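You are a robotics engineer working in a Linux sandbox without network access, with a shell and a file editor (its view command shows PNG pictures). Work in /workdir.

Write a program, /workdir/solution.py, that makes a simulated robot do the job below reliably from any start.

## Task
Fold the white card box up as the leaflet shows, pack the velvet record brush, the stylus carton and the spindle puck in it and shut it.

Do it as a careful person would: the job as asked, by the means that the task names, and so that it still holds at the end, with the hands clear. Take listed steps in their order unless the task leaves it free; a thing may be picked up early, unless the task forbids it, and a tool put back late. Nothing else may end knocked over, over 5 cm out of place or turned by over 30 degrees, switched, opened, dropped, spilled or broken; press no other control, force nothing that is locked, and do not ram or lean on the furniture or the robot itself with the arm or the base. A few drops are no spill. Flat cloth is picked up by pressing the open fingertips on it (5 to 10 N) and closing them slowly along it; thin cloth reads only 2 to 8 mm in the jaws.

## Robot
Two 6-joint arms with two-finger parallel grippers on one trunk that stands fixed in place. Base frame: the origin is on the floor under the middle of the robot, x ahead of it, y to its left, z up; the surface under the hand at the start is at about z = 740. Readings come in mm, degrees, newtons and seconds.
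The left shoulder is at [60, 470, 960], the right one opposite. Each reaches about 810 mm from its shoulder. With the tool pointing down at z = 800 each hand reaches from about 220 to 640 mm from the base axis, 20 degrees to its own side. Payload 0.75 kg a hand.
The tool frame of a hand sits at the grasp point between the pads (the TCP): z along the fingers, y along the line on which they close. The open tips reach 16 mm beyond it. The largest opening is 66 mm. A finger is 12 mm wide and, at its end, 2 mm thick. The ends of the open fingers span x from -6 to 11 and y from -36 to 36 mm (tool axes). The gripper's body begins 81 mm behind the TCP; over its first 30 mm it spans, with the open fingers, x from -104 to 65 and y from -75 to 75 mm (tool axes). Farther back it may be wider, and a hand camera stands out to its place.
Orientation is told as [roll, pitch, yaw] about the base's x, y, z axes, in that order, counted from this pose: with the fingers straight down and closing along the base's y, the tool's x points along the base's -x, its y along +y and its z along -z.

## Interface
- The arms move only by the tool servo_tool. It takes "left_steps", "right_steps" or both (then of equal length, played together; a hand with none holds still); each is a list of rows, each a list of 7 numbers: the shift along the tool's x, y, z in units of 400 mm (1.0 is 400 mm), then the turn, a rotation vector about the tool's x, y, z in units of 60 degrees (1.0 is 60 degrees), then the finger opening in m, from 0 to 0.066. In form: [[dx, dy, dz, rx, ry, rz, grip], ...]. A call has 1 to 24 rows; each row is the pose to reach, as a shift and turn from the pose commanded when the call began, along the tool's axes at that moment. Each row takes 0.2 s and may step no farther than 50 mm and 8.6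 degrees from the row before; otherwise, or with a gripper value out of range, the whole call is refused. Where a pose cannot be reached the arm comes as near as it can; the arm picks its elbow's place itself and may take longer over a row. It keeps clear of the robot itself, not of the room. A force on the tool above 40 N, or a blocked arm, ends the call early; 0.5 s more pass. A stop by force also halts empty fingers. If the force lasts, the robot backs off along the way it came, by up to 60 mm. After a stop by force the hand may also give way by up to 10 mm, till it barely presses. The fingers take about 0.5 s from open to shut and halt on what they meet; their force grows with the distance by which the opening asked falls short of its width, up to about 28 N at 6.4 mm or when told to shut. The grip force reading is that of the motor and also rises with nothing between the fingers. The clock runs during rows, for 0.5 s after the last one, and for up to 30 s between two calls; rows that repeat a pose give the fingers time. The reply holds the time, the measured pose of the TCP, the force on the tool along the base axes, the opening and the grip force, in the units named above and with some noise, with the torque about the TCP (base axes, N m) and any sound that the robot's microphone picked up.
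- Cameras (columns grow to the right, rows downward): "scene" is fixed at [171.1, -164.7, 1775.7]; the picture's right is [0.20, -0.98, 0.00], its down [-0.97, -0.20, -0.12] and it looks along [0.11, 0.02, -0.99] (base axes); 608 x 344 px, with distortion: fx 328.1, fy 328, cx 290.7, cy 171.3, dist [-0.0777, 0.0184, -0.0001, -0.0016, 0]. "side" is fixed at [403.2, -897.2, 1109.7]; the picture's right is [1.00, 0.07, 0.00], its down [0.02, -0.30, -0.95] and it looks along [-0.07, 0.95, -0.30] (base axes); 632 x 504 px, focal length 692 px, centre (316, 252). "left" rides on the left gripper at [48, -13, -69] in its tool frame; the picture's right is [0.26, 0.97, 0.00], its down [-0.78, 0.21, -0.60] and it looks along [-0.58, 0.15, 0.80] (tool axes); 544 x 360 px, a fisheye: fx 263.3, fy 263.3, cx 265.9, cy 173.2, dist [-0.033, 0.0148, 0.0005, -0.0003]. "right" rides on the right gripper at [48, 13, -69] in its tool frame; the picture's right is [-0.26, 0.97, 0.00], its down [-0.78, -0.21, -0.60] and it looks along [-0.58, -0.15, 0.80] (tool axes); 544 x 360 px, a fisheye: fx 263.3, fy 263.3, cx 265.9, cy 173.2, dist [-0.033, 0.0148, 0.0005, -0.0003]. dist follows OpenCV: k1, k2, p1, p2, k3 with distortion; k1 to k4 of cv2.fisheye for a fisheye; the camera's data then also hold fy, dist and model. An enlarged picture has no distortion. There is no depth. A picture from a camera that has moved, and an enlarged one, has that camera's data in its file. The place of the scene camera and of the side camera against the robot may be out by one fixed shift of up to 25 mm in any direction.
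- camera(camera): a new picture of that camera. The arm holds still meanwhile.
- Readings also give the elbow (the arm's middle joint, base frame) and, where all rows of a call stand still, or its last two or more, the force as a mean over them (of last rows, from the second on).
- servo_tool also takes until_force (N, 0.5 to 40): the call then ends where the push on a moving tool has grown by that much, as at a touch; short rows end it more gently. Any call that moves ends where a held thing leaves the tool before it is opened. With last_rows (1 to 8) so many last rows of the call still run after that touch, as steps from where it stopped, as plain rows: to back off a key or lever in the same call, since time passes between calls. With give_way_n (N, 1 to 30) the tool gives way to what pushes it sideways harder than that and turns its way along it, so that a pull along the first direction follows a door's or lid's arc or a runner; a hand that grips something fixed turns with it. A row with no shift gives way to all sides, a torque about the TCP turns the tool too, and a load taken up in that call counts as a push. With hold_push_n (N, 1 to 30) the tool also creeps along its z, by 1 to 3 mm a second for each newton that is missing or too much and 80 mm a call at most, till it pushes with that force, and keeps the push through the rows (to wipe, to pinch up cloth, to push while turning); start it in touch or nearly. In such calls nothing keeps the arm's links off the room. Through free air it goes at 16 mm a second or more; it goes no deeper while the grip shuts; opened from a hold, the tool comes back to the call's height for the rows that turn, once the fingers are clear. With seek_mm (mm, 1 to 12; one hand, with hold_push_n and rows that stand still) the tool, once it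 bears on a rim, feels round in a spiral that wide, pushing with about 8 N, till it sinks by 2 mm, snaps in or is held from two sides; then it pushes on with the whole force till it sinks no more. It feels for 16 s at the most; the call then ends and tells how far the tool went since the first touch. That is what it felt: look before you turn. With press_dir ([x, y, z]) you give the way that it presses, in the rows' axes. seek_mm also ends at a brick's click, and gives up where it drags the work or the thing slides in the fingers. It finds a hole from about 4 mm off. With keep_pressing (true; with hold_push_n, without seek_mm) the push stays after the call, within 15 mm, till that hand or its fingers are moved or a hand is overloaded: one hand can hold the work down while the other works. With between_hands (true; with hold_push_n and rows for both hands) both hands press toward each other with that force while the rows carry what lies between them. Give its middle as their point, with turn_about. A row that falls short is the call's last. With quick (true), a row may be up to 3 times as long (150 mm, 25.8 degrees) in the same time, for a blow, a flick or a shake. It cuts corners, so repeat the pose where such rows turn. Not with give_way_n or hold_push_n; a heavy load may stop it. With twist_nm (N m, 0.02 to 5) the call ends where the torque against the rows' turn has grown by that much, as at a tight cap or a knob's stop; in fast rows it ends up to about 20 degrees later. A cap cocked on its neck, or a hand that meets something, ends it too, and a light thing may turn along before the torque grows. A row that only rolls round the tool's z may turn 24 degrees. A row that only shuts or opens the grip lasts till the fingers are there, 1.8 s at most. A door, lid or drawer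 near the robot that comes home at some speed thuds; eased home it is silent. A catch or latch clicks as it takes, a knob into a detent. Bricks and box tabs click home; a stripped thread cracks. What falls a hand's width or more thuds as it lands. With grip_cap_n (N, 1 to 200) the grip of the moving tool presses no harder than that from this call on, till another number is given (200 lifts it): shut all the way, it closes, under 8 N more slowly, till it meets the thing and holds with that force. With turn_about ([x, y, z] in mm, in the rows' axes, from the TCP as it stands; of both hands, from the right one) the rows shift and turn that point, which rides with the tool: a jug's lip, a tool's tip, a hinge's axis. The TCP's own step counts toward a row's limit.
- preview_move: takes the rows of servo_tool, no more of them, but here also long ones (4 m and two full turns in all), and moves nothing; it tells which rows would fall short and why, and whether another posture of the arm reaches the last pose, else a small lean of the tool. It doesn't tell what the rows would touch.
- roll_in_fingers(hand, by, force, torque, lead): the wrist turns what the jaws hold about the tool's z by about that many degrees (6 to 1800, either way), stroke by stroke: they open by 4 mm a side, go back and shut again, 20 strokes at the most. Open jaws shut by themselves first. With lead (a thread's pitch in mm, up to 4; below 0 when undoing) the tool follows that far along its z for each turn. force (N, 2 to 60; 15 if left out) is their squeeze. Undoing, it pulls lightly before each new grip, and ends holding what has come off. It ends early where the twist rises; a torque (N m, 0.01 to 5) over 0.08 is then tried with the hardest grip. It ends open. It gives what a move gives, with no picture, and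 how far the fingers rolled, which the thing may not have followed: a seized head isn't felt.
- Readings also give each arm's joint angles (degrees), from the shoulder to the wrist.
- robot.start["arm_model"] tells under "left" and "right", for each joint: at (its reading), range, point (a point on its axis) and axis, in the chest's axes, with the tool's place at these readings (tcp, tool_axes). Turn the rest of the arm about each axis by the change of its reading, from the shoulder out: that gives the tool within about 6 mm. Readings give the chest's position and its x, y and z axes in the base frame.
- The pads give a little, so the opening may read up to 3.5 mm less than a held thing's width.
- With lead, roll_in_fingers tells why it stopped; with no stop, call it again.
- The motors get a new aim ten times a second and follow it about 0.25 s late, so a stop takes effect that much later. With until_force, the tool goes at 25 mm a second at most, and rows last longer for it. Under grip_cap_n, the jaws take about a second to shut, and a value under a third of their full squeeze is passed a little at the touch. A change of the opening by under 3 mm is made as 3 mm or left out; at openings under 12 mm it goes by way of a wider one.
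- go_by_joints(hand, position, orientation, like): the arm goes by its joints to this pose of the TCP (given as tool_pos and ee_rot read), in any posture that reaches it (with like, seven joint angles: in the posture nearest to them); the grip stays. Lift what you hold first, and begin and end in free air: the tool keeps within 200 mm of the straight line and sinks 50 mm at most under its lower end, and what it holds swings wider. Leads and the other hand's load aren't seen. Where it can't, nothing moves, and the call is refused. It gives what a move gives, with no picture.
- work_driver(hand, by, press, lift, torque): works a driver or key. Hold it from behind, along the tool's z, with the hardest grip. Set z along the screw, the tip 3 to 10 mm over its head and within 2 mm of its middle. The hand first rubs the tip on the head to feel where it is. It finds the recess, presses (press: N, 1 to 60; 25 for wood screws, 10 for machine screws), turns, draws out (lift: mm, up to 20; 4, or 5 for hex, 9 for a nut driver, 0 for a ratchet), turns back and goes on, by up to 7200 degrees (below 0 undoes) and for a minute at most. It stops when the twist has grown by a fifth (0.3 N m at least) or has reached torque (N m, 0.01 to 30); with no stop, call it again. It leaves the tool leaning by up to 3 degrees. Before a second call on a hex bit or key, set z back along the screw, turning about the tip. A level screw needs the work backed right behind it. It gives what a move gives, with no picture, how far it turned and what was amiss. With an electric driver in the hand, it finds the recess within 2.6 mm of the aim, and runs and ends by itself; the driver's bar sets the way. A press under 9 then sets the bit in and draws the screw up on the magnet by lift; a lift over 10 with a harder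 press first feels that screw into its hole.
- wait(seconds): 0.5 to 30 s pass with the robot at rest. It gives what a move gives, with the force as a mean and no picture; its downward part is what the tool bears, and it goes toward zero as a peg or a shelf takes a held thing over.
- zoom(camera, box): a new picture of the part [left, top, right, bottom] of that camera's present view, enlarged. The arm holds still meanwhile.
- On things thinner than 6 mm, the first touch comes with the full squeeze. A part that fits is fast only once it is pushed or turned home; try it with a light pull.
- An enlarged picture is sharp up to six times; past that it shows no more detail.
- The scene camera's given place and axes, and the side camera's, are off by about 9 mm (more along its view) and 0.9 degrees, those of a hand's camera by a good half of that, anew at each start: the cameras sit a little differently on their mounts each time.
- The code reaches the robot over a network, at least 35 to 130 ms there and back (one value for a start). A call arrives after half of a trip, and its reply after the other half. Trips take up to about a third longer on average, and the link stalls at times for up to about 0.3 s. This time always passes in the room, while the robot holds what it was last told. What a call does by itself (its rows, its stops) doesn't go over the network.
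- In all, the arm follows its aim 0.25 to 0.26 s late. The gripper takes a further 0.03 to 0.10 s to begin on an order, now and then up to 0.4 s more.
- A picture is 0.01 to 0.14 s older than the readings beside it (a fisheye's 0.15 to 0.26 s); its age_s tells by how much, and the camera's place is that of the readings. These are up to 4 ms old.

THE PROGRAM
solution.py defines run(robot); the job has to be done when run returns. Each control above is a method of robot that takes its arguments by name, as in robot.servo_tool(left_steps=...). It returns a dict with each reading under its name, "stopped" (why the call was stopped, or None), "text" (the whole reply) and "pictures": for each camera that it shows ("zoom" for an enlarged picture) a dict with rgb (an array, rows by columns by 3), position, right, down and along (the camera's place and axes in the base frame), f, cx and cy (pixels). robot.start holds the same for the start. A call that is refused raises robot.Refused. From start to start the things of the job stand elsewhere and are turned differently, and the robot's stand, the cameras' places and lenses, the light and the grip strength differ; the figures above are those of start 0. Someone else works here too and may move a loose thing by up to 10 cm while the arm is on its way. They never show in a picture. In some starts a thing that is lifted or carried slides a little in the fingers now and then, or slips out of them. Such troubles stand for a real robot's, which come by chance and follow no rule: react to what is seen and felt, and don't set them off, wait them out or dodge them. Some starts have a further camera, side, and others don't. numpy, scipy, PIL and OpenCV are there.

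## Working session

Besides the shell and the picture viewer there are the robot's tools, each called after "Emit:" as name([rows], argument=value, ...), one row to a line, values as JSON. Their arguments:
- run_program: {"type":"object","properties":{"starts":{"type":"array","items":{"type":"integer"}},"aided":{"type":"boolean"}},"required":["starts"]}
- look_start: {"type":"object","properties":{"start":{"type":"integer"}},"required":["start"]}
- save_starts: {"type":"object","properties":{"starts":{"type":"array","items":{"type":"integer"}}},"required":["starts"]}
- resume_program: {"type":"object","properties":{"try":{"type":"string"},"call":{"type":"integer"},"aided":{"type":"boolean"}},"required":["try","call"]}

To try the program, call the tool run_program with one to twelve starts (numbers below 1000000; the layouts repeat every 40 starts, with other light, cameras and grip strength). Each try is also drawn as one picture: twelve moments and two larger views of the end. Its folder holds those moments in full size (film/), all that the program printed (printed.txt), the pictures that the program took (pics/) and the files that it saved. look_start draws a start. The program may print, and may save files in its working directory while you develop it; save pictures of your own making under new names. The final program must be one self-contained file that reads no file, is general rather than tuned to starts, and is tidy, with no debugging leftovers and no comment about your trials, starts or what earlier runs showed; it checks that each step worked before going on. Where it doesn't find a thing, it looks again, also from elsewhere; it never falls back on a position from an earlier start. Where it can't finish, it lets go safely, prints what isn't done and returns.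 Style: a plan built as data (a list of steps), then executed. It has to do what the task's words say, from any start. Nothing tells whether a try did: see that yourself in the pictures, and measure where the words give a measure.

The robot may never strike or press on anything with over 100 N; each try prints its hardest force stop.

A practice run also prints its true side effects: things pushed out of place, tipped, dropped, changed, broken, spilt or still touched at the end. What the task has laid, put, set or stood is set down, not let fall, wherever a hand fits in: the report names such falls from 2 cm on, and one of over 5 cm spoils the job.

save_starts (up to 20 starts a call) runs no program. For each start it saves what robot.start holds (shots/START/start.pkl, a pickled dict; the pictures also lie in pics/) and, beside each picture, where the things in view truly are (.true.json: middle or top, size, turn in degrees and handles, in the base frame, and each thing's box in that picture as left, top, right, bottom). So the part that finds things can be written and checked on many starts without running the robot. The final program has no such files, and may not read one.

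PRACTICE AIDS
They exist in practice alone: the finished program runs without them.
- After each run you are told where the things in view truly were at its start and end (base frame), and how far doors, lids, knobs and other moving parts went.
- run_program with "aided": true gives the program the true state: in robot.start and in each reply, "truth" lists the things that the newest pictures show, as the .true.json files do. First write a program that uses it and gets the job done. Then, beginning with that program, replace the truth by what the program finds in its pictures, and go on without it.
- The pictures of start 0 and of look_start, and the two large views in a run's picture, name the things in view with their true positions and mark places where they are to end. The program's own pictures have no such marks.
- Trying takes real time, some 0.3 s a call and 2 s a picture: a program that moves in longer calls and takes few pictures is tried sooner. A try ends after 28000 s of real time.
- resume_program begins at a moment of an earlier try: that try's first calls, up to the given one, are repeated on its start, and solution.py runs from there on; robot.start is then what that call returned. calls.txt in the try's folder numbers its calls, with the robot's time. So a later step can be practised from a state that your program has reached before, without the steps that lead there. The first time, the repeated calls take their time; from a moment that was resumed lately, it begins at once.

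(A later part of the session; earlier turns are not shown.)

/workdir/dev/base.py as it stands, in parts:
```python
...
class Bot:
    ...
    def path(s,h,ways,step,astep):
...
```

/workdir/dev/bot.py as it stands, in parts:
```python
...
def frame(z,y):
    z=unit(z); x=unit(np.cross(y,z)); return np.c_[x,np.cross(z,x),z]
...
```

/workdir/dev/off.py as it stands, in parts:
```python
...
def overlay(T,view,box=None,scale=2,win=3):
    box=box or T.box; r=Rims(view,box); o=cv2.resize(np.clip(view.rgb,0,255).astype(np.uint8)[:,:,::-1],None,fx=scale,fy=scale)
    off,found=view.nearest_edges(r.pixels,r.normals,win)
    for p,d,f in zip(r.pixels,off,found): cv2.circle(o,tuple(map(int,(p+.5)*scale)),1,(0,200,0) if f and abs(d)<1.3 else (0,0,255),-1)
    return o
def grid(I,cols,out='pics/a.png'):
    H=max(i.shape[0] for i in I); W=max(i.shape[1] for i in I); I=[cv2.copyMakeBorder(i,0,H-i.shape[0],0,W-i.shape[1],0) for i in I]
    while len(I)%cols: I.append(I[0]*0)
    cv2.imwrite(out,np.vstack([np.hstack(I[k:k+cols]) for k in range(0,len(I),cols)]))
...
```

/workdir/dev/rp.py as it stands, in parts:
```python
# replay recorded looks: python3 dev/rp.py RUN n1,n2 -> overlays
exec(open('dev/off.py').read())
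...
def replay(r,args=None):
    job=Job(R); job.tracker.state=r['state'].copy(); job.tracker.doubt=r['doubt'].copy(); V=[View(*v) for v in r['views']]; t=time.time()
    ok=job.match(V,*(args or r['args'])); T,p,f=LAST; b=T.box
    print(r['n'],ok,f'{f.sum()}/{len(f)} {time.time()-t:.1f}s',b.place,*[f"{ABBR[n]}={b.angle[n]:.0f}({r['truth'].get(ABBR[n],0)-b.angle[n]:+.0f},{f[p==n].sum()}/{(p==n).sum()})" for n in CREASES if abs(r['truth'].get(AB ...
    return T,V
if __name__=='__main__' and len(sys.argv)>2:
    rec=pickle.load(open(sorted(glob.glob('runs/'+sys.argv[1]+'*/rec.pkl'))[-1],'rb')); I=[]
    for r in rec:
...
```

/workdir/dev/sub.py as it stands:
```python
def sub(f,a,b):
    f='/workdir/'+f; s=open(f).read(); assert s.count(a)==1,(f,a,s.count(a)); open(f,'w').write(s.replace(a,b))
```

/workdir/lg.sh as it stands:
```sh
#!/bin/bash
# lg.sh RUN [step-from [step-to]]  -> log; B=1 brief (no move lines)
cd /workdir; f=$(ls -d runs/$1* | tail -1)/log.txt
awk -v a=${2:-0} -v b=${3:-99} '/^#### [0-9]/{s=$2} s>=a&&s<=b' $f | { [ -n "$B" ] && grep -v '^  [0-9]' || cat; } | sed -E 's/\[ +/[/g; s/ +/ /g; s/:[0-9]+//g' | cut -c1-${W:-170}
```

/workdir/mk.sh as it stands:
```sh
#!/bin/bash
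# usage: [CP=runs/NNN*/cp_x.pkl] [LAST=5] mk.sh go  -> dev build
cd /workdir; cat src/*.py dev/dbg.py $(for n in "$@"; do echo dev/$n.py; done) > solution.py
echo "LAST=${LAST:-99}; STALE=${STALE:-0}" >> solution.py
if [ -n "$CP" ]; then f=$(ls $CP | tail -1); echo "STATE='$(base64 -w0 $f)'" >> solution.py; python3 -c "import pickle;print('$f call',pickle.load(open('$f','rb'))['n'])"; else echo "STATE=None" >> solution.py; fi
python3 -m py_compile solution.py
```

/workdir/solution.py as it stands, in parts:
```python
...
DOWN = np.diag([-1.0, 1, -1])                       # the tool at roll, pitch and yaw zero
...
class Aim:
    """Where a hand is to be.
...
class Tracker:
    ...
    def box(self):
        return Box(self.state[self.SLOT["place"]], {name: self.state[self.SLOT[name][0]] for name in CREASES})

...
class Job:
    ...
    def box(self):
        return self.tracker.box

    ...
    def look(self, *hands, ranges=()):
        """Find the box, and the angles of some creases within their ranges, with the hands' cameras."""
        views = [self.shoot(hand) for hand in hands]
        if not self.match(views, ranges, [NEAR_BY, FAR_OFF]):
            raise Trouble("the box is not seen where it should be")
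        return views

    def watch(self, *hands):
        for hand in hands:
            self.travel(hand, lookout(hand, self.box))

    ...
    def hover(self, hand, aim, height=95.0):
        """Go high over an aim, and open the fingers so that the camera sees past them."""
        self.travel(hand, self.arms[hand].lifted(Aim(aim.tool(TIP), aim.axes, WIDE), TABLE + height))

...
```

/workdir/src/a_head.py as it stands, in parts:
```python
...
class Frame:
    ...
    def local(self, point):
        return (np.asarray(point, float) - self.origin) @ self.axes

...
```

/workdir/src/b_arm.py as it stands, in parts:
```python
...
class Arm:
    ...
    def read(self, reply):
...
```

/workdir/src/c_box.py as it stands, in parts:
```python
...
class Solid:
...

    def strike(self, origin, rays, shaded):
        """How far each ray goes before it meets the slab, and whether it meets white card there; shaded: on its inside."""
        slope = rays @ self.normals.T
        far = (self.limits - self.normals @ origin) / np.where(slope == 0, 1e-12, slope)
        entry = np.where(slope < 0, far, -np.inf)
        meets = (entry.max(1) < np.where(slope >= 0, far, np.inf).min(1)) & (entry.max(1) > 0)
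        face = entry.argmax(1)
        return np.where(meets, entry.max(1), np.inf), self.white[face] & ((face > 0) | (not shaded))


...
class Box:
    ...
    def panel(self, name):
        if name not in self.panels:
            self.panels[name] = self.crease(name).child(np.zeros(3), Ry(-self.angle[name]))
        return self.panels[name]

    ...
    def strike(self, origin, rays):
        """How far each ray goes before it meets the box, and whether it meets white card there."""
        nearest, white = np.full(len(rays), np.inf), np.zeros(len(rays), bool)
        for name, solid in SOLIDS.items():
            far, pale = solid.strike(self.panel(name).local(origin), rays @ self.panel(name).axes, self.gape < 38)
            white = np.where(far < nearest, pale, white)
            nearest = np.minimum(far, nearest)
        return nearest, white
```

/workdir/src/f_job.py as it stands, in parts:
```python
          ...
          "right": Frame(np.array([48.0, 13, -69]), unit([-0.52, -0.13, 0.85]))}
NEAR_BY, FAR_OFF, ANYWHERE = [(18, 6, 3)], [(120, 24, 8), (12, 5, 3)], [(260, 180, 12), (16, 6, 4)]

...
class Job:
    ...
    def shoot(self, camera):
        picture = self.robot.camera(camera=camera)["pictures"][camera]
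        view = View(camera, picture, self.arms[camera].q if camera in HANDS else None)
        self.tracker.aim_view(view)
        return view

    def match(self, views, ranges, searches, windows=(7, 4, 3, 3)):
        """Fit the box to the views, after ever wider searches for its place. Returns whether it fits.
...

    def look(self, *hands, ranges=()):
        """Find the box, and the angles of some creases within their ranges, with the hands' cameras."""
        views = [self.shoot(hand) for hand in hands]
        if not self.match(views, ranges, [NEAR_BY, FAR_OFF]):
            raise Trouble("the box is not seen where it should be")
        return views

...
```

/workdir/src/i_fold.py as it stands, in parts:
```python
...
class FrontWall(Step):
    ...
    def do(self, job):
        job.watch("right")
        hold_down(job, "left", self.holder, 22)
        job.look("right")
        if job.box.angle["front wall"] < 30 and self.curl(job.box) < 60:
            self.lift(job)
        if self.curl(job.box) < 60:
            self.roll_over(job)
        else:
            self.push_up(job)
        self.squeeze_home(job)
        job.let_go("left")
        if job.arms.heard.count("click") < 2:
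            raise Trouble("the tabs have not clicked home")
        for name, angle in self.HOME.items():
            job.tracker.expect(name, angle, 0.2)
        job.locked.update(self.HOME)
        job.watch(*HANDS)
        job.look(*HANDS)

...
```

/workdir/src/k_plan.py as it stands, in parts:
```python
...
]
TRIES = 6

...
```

View /workdir/pics/a.png

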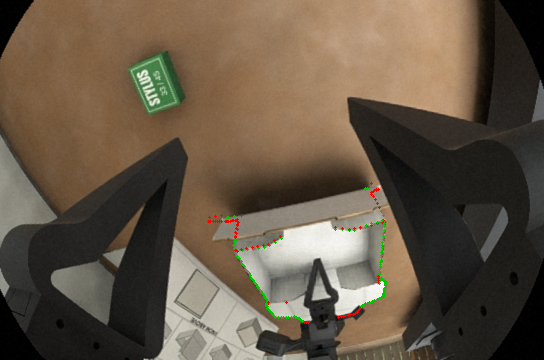

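```bash
cd /workdir && cat > dev/t16.py <<'E'
# replay all looks of a run quietly: fit share and angle errors -> one line each
import sys; run=sys.argv[1]; lo,hi=int(sys.argv[2]),int(sys.argv[3]); sys.argv=sys.argv[:1]
exec(open('dev/rp.py').read())
for r in pickle.load(open(sorted(glob.glob('runs/'+run+'*/rec.pkl'))[-1],'rb')):
    if lo<=r['n']<=hi and r['args'][0]: replay(r)
E
cat dev/off.py | head -12; python3 dev/t16.py 078_start0 40 900 > /tmp/o0.txt & python3 dev/t16.py 078_start2 40 900 > /tmp/o2.txt; wait; wc -l /tmp/o0.txt /tmp/o2.txt
```

```text
# offline helpers
import glob,pickle,json,time,sys
for f in sorted(glob.glob('src/*.py')): exec(open(f).read())
np.set_printoptions(precision=2,suppress=True,linewidth=200)
def overlay(T,view,box=None,scale=2,win=3):
    box=box or T.box; r=Rims(view,box); o=cv2.resize(np.clip(view.rgb,0,255).astype(np.uint8)[:,:,::-1],None,fx=scale,fy=scale)
    off,found=view.nearest_edges(r.pixels,r.normals,win)
    for p,d,f in zip(r.pixels,off,found): cv2.circle(o,tuple(map(int,(p+.5)*scale)),1,(0,200,0) if f and abs(d)<1.3 else (0,0,255),-1)
    return o
def grid(I,cols,out='pics/a.png'):
    H=max(i.shape[0] for i in I); W=max(i.shape[1] for i in I); I=[cv2.copyMakeBorder(i,0,H-i.shape[0],0,W-i.shape[1],0) for i in I]
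    while len(I)%cols: I.append(I[0]*0)
0 /tmp/o0.txt
0 /tmp/o2.txt
0 totalTraceback (most recent call last):
  File "/workdir/dev/t16.py", line 4, in <module>
    for r in pickle.load(open(sorted(glob.glob('runs/'+run+'*/rec.pkl'))[-1],'rb')):
                                               ~~~~~~~^~~~
TypeError: can only concatenate str (not "function") to str
Traceback (most recent call last):
  File "/workdir/dev/t16.py", line 4, in <module>
    for r in pickle.load(open(sorted(glob.glob('runs/'+run+'*/rec.pkl'))[-1],'rb')):
                                               ~~~~~~~^~~~
TypeError: can only concatenate str (not "function") to str
```

```bash
cd /workdir && sed -i 's/run=sys.argv\[1\]/RUN=sys.argv[1]/; s/+run+/+RUN+/' dev/t16.py; export OMP_NUM_THREADS=1; python3 dev/t16.py 078_start0 40 900 > /tmp/o0.txt & python3 dev/t16.py 078_start2 40 900 > /tmp/o2.txt; wait; wc -l /tmp/o0.txt /tmp/o2.txt
python3 - <<'E'
import sys; sys.path.insert(0,'dev')
from sub import sub
sub('src/c_box.py','''    def strike(self, origin, rays, shaded):
        """How far each ray goes before it meets the slab, and whether it meets white card there; shaded: on its inside."""''','''    def strike(self, origin, rays, up, shut):
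        """How far each ray goes before it meets the slab, and whether it meets bright card there.

        Faces that overhang lie in the shade, and so does the inside of a box that is nearly shut.
        """''')
sub('src/c_box.py','''        face = entry.argmax(1)
        return np.where(meets, entry.max(1), np.inf), self.white[face] & ((face > 0) | (not shaded))''','''        bright = self.white & (self.normals @ up > -0.25)
        bright[0] &= not shut
        return np.where(meets, entry.max(1), np.inf), bright[entry.argmax(1)]''')
sub('src/c_box.py','''            far, pale = solid.strike(self.panel(name).local(origin), rays @ self.panel(name).axes, self.gape < 38)''','''            panel = self.panel(name)
            far, pale = solid.strike(panel.local(origin), rays @ panel.axes, panel.axes[2], self.gape < 38)''')
E
python3 dev/t16.py 078_start0 40 900 > /tmp/n0.txt & python3 dev/t16.py 078_start2 40 900 > /tmp/n2.txt; wait;  python3 dev/rp.py 080_start9 387; for s in 0 2; do diff <(sed -E 's/ [0-9.]+s \[[^]]*\]//' /tmp/o$s.txt) <(sed -E 's/ [0-9.]+s \[[^]]*\]//' /tmp/n$s.txt) | grep '^[<>]' | sort -k2,2n -s | cut -c1-130; done
```

```text
  35 /tmp/o0.txt
  36 /tmp/o2.txt
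  71 total
387 True 159/206 7.0s [405.58   7.95   1.34] FW=47(-2,15/15) WT=-1(+4,13/13) IW=31(-13,11/23) FL=-0(+0,7/24)
```

```bash
cd /workdir && wc -l /tmp/n0.txt /tmp/n2.txt; tail -6 /tmp/o0.txt | cut -c1-150; echo; tail -6 /tmp/n0.txt | cut -c1-150
```

```text
  35 /tmp/n0.txt
  36 /tmp/n2.txt
  71 total
540 True 205/233 1.0s [400.11  -8.01  -2.65] BW=2(-4,16/16) LID=9(+4,3/3)
553 True 280/325 6.2s [399.21  -7.68  -2.16] BW=39(+3,31/32) LID=37(-3,57/77) LW=89(+1,21/43)
647 True 136/140 0.5s [398.96 -12.58  -2.26]
649 True 106/111 0.6s [399.42 -15.39  -2.43]
669 True 418/430 2.8s [399.43 -16.14  -2.37] RBE=93(-4,0/0) LBE=94(-4,0/0) FL=56(+34,27/27)
677 True 418/434 2.8s [399.41 -15.55  -2.33] RBE=93(-4,0/0) LBE=94(-4,0/0) BW=90(-3,43/47) LID=88(+4,154/154) FL=56(+32,25/27)

540 True 205/233 1.1s [400.11  -8.01  -2.65] BW=2(-4,16/16) LID=9(+4,3/3)
553 True 280/325 6.1s [399.21  -7.68  -2.16] BW=39(+3,31/32) LID=37(-3,57/77) LW=89(+1,21/43)
647 True 136/140 0.5s [398.96 -12.58  -2.26]
649 True 106/111 0.6s [399.42 -15.39  -2.43]
669 True 418/430 2.8s [399.43 -16.14  -2.37] RBE=93(-4,0/0) LBE=94(-4,0/0) FL=56(+34,27/27)
677 True 418/434 2.8s [399.41 -15.55  -2.33] RBE=93(-4,0/0) LBE=94(-4,0/0) BW=90(-3,43/47) LID=88(+4,154/154) FL=56(+32,25/27)
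```

```bash
cd /workdir && python3 - <<'E'
import sys; sys.path.insert(0,'dev')
from sub import sub
sub('src/i_fold.py','''        job.watch("right")
        job.look("right", ranges=self.RAISED)''','''        job.hover("right", Aim(box.frame(-45, -100, 0), box.frame.axes @ DOWN), 150)
        job.look("right", ranges=self.RAISED)''')
E
CP='runs/078_start9/cp_10.pkl' LAST=11 ./mk.sh go split; sed -i 's/^TRIES = 6/TRIES = 1/' solution.py
```

```text
runs/078_start9/cp_10.pkl call 357
```

Emit:
resume_program(try="078_start9", call=357, aided=true)

```text
start 9: the program ran to its end; ended at 872 s after 31 calls; force stops 0; side effects: care box is still touched; picture: runs/081_start9/film.png
truly, at the start (base frame, mm): white card box middle [270.0, 11.0, 741.0], turned -1.0 degrees; velvet record brush middle [241.0, -269.0, 750.0], turned 113.0 degrees; white card box inside top [270.0, 13.0, 743.0], turned -1.0 degrees; stylus carton middle [418.0, -183.0, 749.0], turned -77.0 degrees; spindle puck middle [356.0, -360.0, 748.0], turned -156.0 degrees; white card box front wall middle [268.0, -97.0, 741.0], turned to -0.0 degrees (shut 90.0, open 0.0); white card box right side middle [383.0, 10.0, 741.0], turned to -0.0 degrees (shut 90.0, open 0.0); white card box wall top middle [268.0, -127.0, 741.0], turned to -0.0 degrees (shut 90.0, open 0.0); white card box right front ear middle [381.0, -98.0, 741.0], turned to -0.0 degrees (shut 90.0, open 0.0); white card box back wall middle [271.0, 119.0, 741.0], turned to -0.0 degrees (shut 90.0, open 0.0); white card box left side middle [156.0, 13.0, 741.0], turned to -0.0 degrees (shut 90.0, open 0.0); white card box inner wall middle [267.0, -156.0, 741.0], turned to -0.0 degrees (shut 90.0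, open 0.0); white card box right back ear middle [384.0, 117.0, 741.0], turned to 0.0 degrees (shut 90.0, open 0.0); white card box left front ear middle [155.0, -95.0, 741.0], turned to -0.0 degrees (shut 90.0, open 0.0); white card box left back ear middle [158.0, 120.0, 741.0], turned to 0.0 degrees (shut 90.0, open 0.0); white card box lid middle [272.0, 222.0, 741.0], turned to 0.0 degrees (shut 90.0, open 0.0)
truly, at the end (base frame, mm): white card box middle [409.0, 10.0, 741.0], turned 1.0 degrees; velvet record brush middle [275.0, -363.0, 750.0], turned 89.0 degrees; white card box inside top [409.0, 11.0, 743.0], turned 1.0 degrees; stylus carton middle [514.0, -267.0, 749.0], turned -91.0 degrees; spindle puck middle [356.0, -360.0, 748.0], turned -156.0 degrees; white card box back wall middle [407.0, 118.0, 741.0], turned to 0.0 degrees (shut 90.0, open 0.0); white card box right back ear middle [466.0, 88.0, 769.0], turned to 93.0 degrees (shut 90.0, open 0.0); white card box left back ear middle [349.0, 85.0, 770.0], turned to 93.0 degrees (shut 90.0, open 0.0); white card box right side middle [497.0, 12.0, 768.0], turned to 88.0 degrees (shut 90.0, open 0.0); white card box left side middle [321.0, 8.0, 768.0], turned to 86.3 degrees (shut 90.0, open 0.0); white card box inner wall middle [412.0, -125.0, 808.0], turned to 16.0 degrees (shut 90.0, open 0.0); white card box wall top middle [412.0, -112.0, 781.0], turned to 5.4 degrees (shut 90.0, open 0.0); white card box left front ear middle [352.0, -70.0, 770.0], turned to 88.5 degrees (shut 90.0, open 0.0); white card box right front ear middle [469.0, -68.0, 769.0], turned to 88.0 degrees (shut 90.0, open 0.0); white card box front wall middle [411.0, -91.0, 760.0], turned to 44.4 degrees (shut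 90.0, open 0.0); white card box lid middle [405.0, 221.0, 742.0], turned to 0.0 degrees (shut 90.0, open 0.0)
truly, parts that move: white card box front wall turns from 90 (shut) to 0 (open) degrees: -0 at the start, -0 to 88.8 on the way, 44.4 at the end; white card box right side turns from 90 (shut) to 0 (open) degrees: -0 at the start, -0 to 88 on the way, 88 at the end; white card box wall top turns from 90 (shut) to 0 (open) degrees: -0 at the start, -1.1 to 17.7 on the way, 5.4 at the end; white card box right front ear turns from 90 (shut) to 0 (open) degrees: -0 at the start, -0 to 89.5 on the way, 88 at the end; white card box back wall turns from 90 (shut) to 0 (open) degrees: -0 at the start, -0 to -0 on the way, 0 at the end; white card box left side turns from 90 (shut) to 0 (open) degrees: -0 at the start, -0 to 86.3 on the way, 86.3 at the end; white card box inner wall turns from 90 (shut) to 0 (open) degrees: -0 at the start, -0 to 36.1 on the way, 16 at the end; white card box right back ear turns from 90 (shut) to 0 (open) degrees: 0 at the start, 0 to 93 on the way, 93 at the end
```

```bash
cd /workdir && W=150 ./lg.sh 081_start9 | tail -n +22
```

```text
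 380 lift<do r [-0.9 -95.6 40.6] e [-0.9 -3.3 -4.7] F [-4 -6 -4] o0.0/25.4 FW=75.3
 381 lift<do r [-0.1 -85.2 44.2] e [-0.1 -4.6 -2.3] F [-9 -11 2] o0.0/26.0 WT=5.5 FW=88.8 LFE=89.5 RFE=89.5
 382 lift<do r [-0.4 -94.2 43.2] e [-0.4 -1.8 -2.1] F [9 6 -7] o0.0/25.8 FW=76.9 LFE=88.6 RFE=88.4
 383 lift<do r [-0.1 -113.5 36. ] e [-0.1 -0.7 1.9] F [1 1 4] o0.0/25.6 FW=53.3
 384 lift<do r [0.5 -154.3 34.4] e [0.5 -0.2 0.4] F [9 6 -8] o0.0/25.8 FW=44.4
 385 lift<do r [-0. -169.1 34. ] e [-0. -1.3 -0. ] F [8 4 -8] o0.0/25.9 
 387 travel<hover r [-46.5 -99.7 148.3] e [-1.5 0.3 -1.7] F [-7 -9 -2] o65.6/0.1 
* 388 look<lift r FAIL 14/151 at [405.4 10.4 1. ] d[-3.6 0.4 0. ] FW=0(+44~0.1) WT=-2(+8~2.6) IW=10(+6~3.0)
While trying to roll the front wall over the ears: the box is not seen where it should be
#### FAILED 11
```

```bash
cd /workdir && python3 dev/rp.py 081_start9 388
```

```text
388 False 14/151 8.2s [397.02 -56.44  22.1 ] RS=87(+1,2/15) LS=85(+1,4/13) RBE=93(-0,0/18) LBE=93(-0,0/5) RFE=87(+1,2/26) LFE=88(+1,1/17) FW=48(-4,4/10) WT=-2(+8,0/0) IW=39(-23,1/35) RW=0(+0,0/5)
```

View /workdir/pics/a.png

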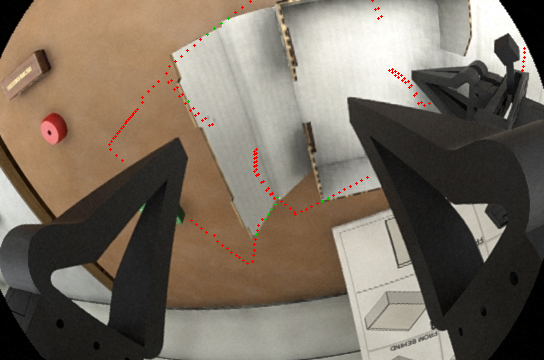

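```bash
cd /workdir && cat > /tmp/t.py <<'E'
import sys; sys.argv=sys.argv[:1]
exec(open('dev/rp.py').read())
rec=pickle.load(open('runs/081_start9/rec.pkl','rb')); r=rec[-1]; I=[]
for s in ([NEAR_BY],[[]]):
    T,V=replay(r,(r['args'][0],s)); I+=[overlay(T,v,scale=1) for v in V]
grid(I,2)
E
python3 /tmp/t.py
```

```text
388 False 95/148 4.4s [403.24  13.4    3.07] RFE=88(+0,11/24) FW=30(+15,17/29) WT=-3(+8,0/0) IW=44(-28,26/39)
388 True 129/151 4.0s [406.26  10.7    1.04] LBE=95(-2,14/16) WT=-2(+7,0/0) IW=23(-7,39/39)
```

View /workdir/pics/a.png

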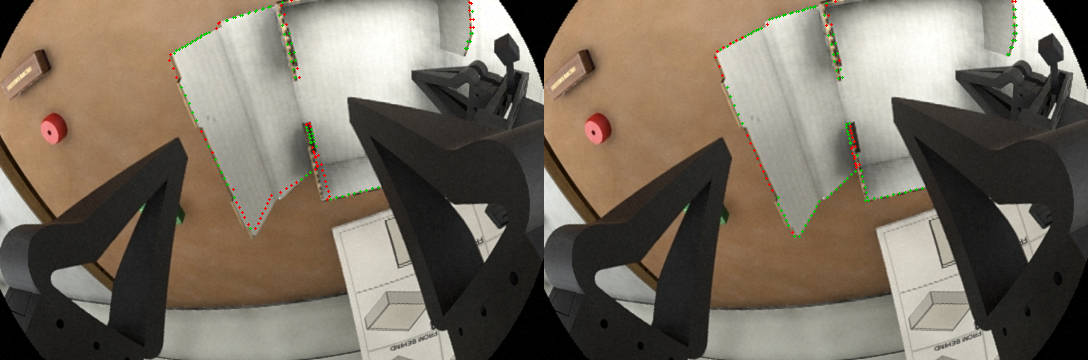

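```bash
cd /workdir && python3 - <<'E'
import sys; sys.path.insert(0,'dev')
from sub import sub
sub('src/i_fold.py','''        job.hover("right", Aim(box.frame(-45, -100, 0), box.frame.axes @ DOWN), 150)
        job.look("right", ranges=self.RAISED)''','''        job.hover("right", Aim(box.frame(-75, -90, 0), box.frame.axes @ DOWN), 170)
        job.look("right", ranges=self.RAISED, held=True)''')
sub('src/f_job.py','''    def look(self, *hands, ranges=()):
        """Find the box, and the angles of some creases within their ranges, with the hands' cameras."""
        views = [self.shoot(hand) for hand in hands]
        if not self.match(views, ranges, [NEAR_BY, FAR_OFF]):''','''    def look(self, *hands, ranges=(), held=False):
        """Find the box, and the angles of some creases within their ranges, with the hands' cameras."""
        views = [self.shoot(hand) for hand in hands]
        if not self.match(views, ranges, [IN_PLACE] * held + [NEAR_BY, FAR_OFF]):''')
sub('src/f_job.py','''NEAR_BY, FAR_OFF, ANYWHERE = [(18, 6, 3)], [(120, 24, 8), (12, 5, 3)], [(260, 180, 12), (16, 6, 4)]''','''# searches for the box, as passes of (reach, swing, step)
IN_PLACE, NEAR_BY = [(0, 0, 1)], [(18, 6, 3)]
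FAR_OFF, ANYWHERE = [(120, 24, 8), (12, 5, 3)], [(260, 180, 12), (16, 6, 4)]''')
E
CP='runs/078_start9/cp_10.pkl' LAST=11 ./mk.sh go split; sed -i 's/^TRIES = 6/TRIES = 1/' solution.py
```

```text
runs/078_start9/cp_10.pkl call 357
```

Emit:
resume_program(try="078_start9", call=357, aided=true)

```text
start 9: the program ran to its end; ended at 935 s after 66 calls; force stops 0; side effects: none; picture: runs/082_start9/film.png
truly, at the start (base frame, mm): white card box middle [270.0, 11.0, 741.0], turned -1.0 degrees; velvet record brush middle [241.0, -269.0, 750.0], turned 113.0 degrees; white card box inside top [270.0, 13.0, 743.0], turned -1.0 degrees; stylus carton middle [418.0, -183.0, 749.0], turned -77.0 degrees; spindle puck middle [356.0, -360.0, 748.0], turned -156.0 degrees; white card box front wall middle [268.0, -97.0, 741.0], turned to -0.0 degrees (shut 90.0, open 0.0); white card box right side middle [383.0, 10.0, 741.0], turned to -0.0 degrees (shut 90.0, open 0.0); white card box wall top middle [268.0, -127.0, 741.0], turned to -0.0 degrees (shut 90.0, open 0.0); white card box right front ear middle [381.0, -98.0, 741.0], turned to -0.0 degrees (shut 90.0, open 0.0); white card box back wall middle [271.0, 119.0, 741.0], turned to -0.0 degrees (shut 90.0, open 0.0); white card box left side middle [156.0, 13.0, 741.0], turned to -0.0 degrees (shut 90.0, open 0.0); white card box inner wall middle [267.0, -156.0, 741.0], turned to -0.0 degrees (shut 90.0, open 0.0); white card box right back ear middle [384.0, 117.0, 741.0], turned to 0.0 degrees (shut 90.0, open 0.0); white card box left front ear middle [155.0, -95.0, 741.0], turned to -0.0 degrees (shut 90.0, open 0.0); white card box left back ear middle [158.0, 120.0,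 741.0], turned to 0.0 degrees (shut 90.0, open 0.0); white card box lid middle [272.0, 222.0, 741.0], turned to 0.0 degrees (shut 90.0, open 0.0)
truly, at the end (base frame, mm): white card box middle [410.0, 10.0, 742.0], turned 2.0 degrees; velvet record brush middle [275.0, -363.0, 750.0], turned 89.0 degrees; white card box inside top [410.0, 12.0, 743.0], turned 2.0 degrees; stylus carton middle [514.0, -267.0, 749.0], turned -91.0 degrees; spindle puck middle [356.0, -360.0, 748.0], turned -156.0 degrees; white card box wall top middle [413.0, -68.0, 795.0], turned to 79.9 degrees (shut 90.0, open 0.0); white card box front wall middle [413.0, -71.0, 768.0], turned to 89.6 degrees (shut 90.0, open 0.0); white card box inner wall middle [412.0, -64.0, 770.0], turned to 99.2 degrees (shut 90.0, open 0.0); white card box left front ear middle [355.0, -70.0, 768.0], turned to 89.6 degrees (shut 90.0, open 0.0); white card box lid flap middle [401.0, 320.0, 742.0], turned to -0.0 degrees (shut 90.0, open 0.0); white card box lid middle [404.0, 222.0, 742.0], turned to 0.0 degrees (shut 90.0, open 0.0); white card box right lid wing middle [506.0, 228.0, 742.0], turned to 0.2 degrees (shut 90.0, open 0.0); white card box left lid wing middle [302.0, 222.0, 742.0], turned to 0.1 degrees (shut 90.0, open 0.0); white card box left side middle [324.0, 8.0, 768.0], turned to 90.0 degrees (shut 90.0, open 0.0); white card box right side middle [497.0, 13.0, 768.0], turned to 90.0 degrees (shut 90.0, open 0.0); white card box back wall middle [407.0, 119.0, 741.0], turned to -0.0 degrees (shut 90.0, open 0.0)
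truly, parts that move: white card box front wall turns from 90 (shut) to 0 (open) degrees: -0 at the start, -0 to 90.7 on the way, 89.6 at the end; white card box right side turns from 90 (shut) to 0 (open) degrees: -0 at the start, -0 to 90 on the way, 90 at the end; white card box wall top turns from 90 (shut) to 0 (open) degrees: -0 at the start, -0.9 to 97.7 on the way, 79.9 at the end; white card box right front ear turns from 90 (shut) to 0 (open) degrees: -0 at the start, -0 to 95.7 on the way, 89.6 at the end; white card box back wall turns from 90 (shut) to 0 (open) degrees: -0 at the start, -0 to -0 on the way, -0 at the end; white card box left side turns from 90 (shut) to 0 (open) degrees: -0 at the start, -0 to 90 on the way, 90 at the end; white card box inner wall turns from 90 (shut) to 0 (open) degrees: -0 at the start, -0 to 111.4 on the way, 99.2 at the end; white card box right back ear turns from 90 (shut) to 0 (open) degrees: 0 at the start, 0 to 93 on the way, 92.9 at the end
```

```bash
cd /workdir && W=150 ./lg.sh 082_start9 | tail -n +28
```

```text
 387 travel<hover r [-75.1 -89.8 169.7] e [-0.1 0.2 -0.3] F [1 -1 -6] o65.6/0.0 
* 388 look<lift r ok 222/258 at [406.9 10.5 1.5] d[-3.1 1.5 0.5] FW=45(-0~1.0) WT=-2(+6~2.2) IW=24(-7~2.4)
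 390 travel<roll_over r [-1.3 -162. 30.6] e [-1.3 -1.4 -0.5] F [-5 -3 5] o0.0/22.7 
 391 roll_over<do r [-2.1 -133.3 30.3] e [-2.1 0.3 -0.7] F [-7 -5 5] o0.0/23.7 
 392 roll_over<do r [0.3 -113.8 33.9] e [0.3 -1. -0.1] F [-1 -2 -5] o0.0/23.0 FW=52.5
 393 roll_over<do r [0.2 -99.5 41.8] e [0.2 -1.7 -1.3] F [1 -2 -5] o0.0/23.2 FW=70.7
 394 roll_over<do r [1.8 -84.1 45.2] e [1.8 -3.5 -1.3] F [-9 -11 4] o0.0/23.2 FW=90.5 LFE=90.1 RFE=90.0
 395 roll_over<do r [0.3 -84.4 54.2] e [0.3 -3.6 -4.5] F [-9 -12 1] o0.0/22.5 
 396 roll_over<do r [-0.5 -80.4 70.9] e [-0.5 0.6 0.2] F [-9 -12 2] o0.0/23.0 
 397 roll_over<do r [-1. -80.5 71.5] e [-1. 0.5 0.8] F [11 12 -2] o18.2/0.1 IW=19.8 WT=7.1 FW=89.4
 398 roll_over<do r [-0.5 -79. 71.9] e [-0.5 2.1 1.2] F [10 12 -2] o37.6/0.0 FW=90.4
 399 roll_over<do r [-0.6 -79.6 72.4] e [-0.6 1.4 1.7] F [10 11 -2] o49.8/0.1 
 400 roll_over<do r [0.1 -70.5 67.1] e [0.1 0.4 -0.3] F [-8 -16 7] o49.2/0.1 IW=33.6 WT=26.7 LFE=94.9 RFE=95.7
 401 roll_over<do r [-0.1 -65.9 58.2] e [-0.1 -1.3 -0.7] F [-6 -10 9] o39.8/0.0 WT=59.4 LFE=93.7 RFE=94.2
 402 roll_over<do r [0.1 -65. 52. ] e [0.1 -1.1 2.1] F [-7 -11 10] o30.4/0.0 WT=82.0 RFE=92.8 LS=88.4
 403 roll_over<do r [-0.7 -57.7 43.3] e [-0.7 0.8 -0.5] F [-8 -11 6] o30.4/0.1 IW=31.9 WT=92.7 FW=87.6 LFE=89.5 RFE=89.5 LS=89.4 RS=89.4
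 404 roll_over<do r [-0.4 -50.6 39. ] e [-0.4 -0. 1.2] F [-8 -11 6] o36.2/0.1 IW=30.2 WT=94.2 FW=90.5 LFE=90.8 RFE=90.6
 405 roll_over<do r [0.3 -45.8 32.7] e [0.3 1.7 2.6] F [1 2 6] o39.2/0.1 IW=31.4 WT=96.3 LFE=89.6 RFE=89.6
 406 roll_over<do r [-0.6 -48.4 27.8] e [-0.6 2.8 3.5] F [-2 -1 7] o35.2/0.6 IW=38.1 WT=97.7
 407 squeeze_home<do r [0.1 -56.1 21.7] e [0.1 -0.1 4.7] F [-9 -10 6] o27.0/5.4 IW=54.4
 408 squeeze_home<do r [0.2 -59.9 20.3] e [0.2 2.1 6.3] F [-12 -15 8] o23.2/15.3 IW=60.3
 409 squeeze_home<do r [0.4 -82.6 22.4] e [0.4 0.7 7.4] F [6 8 3] o19.2/26.2 IW=82.2 WT=81.9
 410 squeeze_home<do r [0.8 -81.6 21.8] e [0.8 1.7 6.8] F [5 4 4] o8.4/27.0 box=(410,11,741,2,0) IW=110.7 WT=69.3
 411 squeeze_home<do r [0.9 -81.8 21.5] e [0.9 1.5 6.5] F [6 4 4] o9.0/28.4 
 412 squeeze_home<do r [0.9 -82.2 21.4] e [0.9 1.1 6.4] F [-13 -17 10] o8.4/27.1 IW=101.1 WT=79.3
!! heard click, click
 413 squeeze_home<do r [1.2 -82.4 21.5] e [1.2 0.9 6.5] F [-12 -15 9] o8.8/28.7 
 414 squeeze_home<do r [-1.5 -89.8 14.9] e [-1.5 0.2 -0.1] F [10 14 -6] o30.4/0.1 IW=99.2 FW=89.6
 415 squeeze_home<do r [-1.1 -90.9 72.1] e [-1.1 -0.9 -2.9] F [0 1 -6] o30.4/0.1 
 416 squeeze_home<do r [-0.2 -89.7 92.3] e [-0.2 0.3 -2.7] F [-1 -1 -6] o30.4/0.1 
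 417 let_go<do l [-0.6 41.2 26.7] e [0.5 2.5 -1.5] F [5 -4 -7] o0.0/25.8 
 419 travel<watch l [8.1 309. 244.3] e [0.1 -0.9 -0.7] F [7 -4 0] o66.0/0.0 
 421 travel<watch r [-8.3 -268.8 150.1] e [-1.3 1.1 0.1] F [11 7 -1] o66.0/0.1 
* 423 look<do l+r ok 454/501 at [406.5 11.9 1.9] d[-3.5 1.9 -0.1]
```

```bash
cd /workdir; ./mk.sh go
```

```text
(no output)
```

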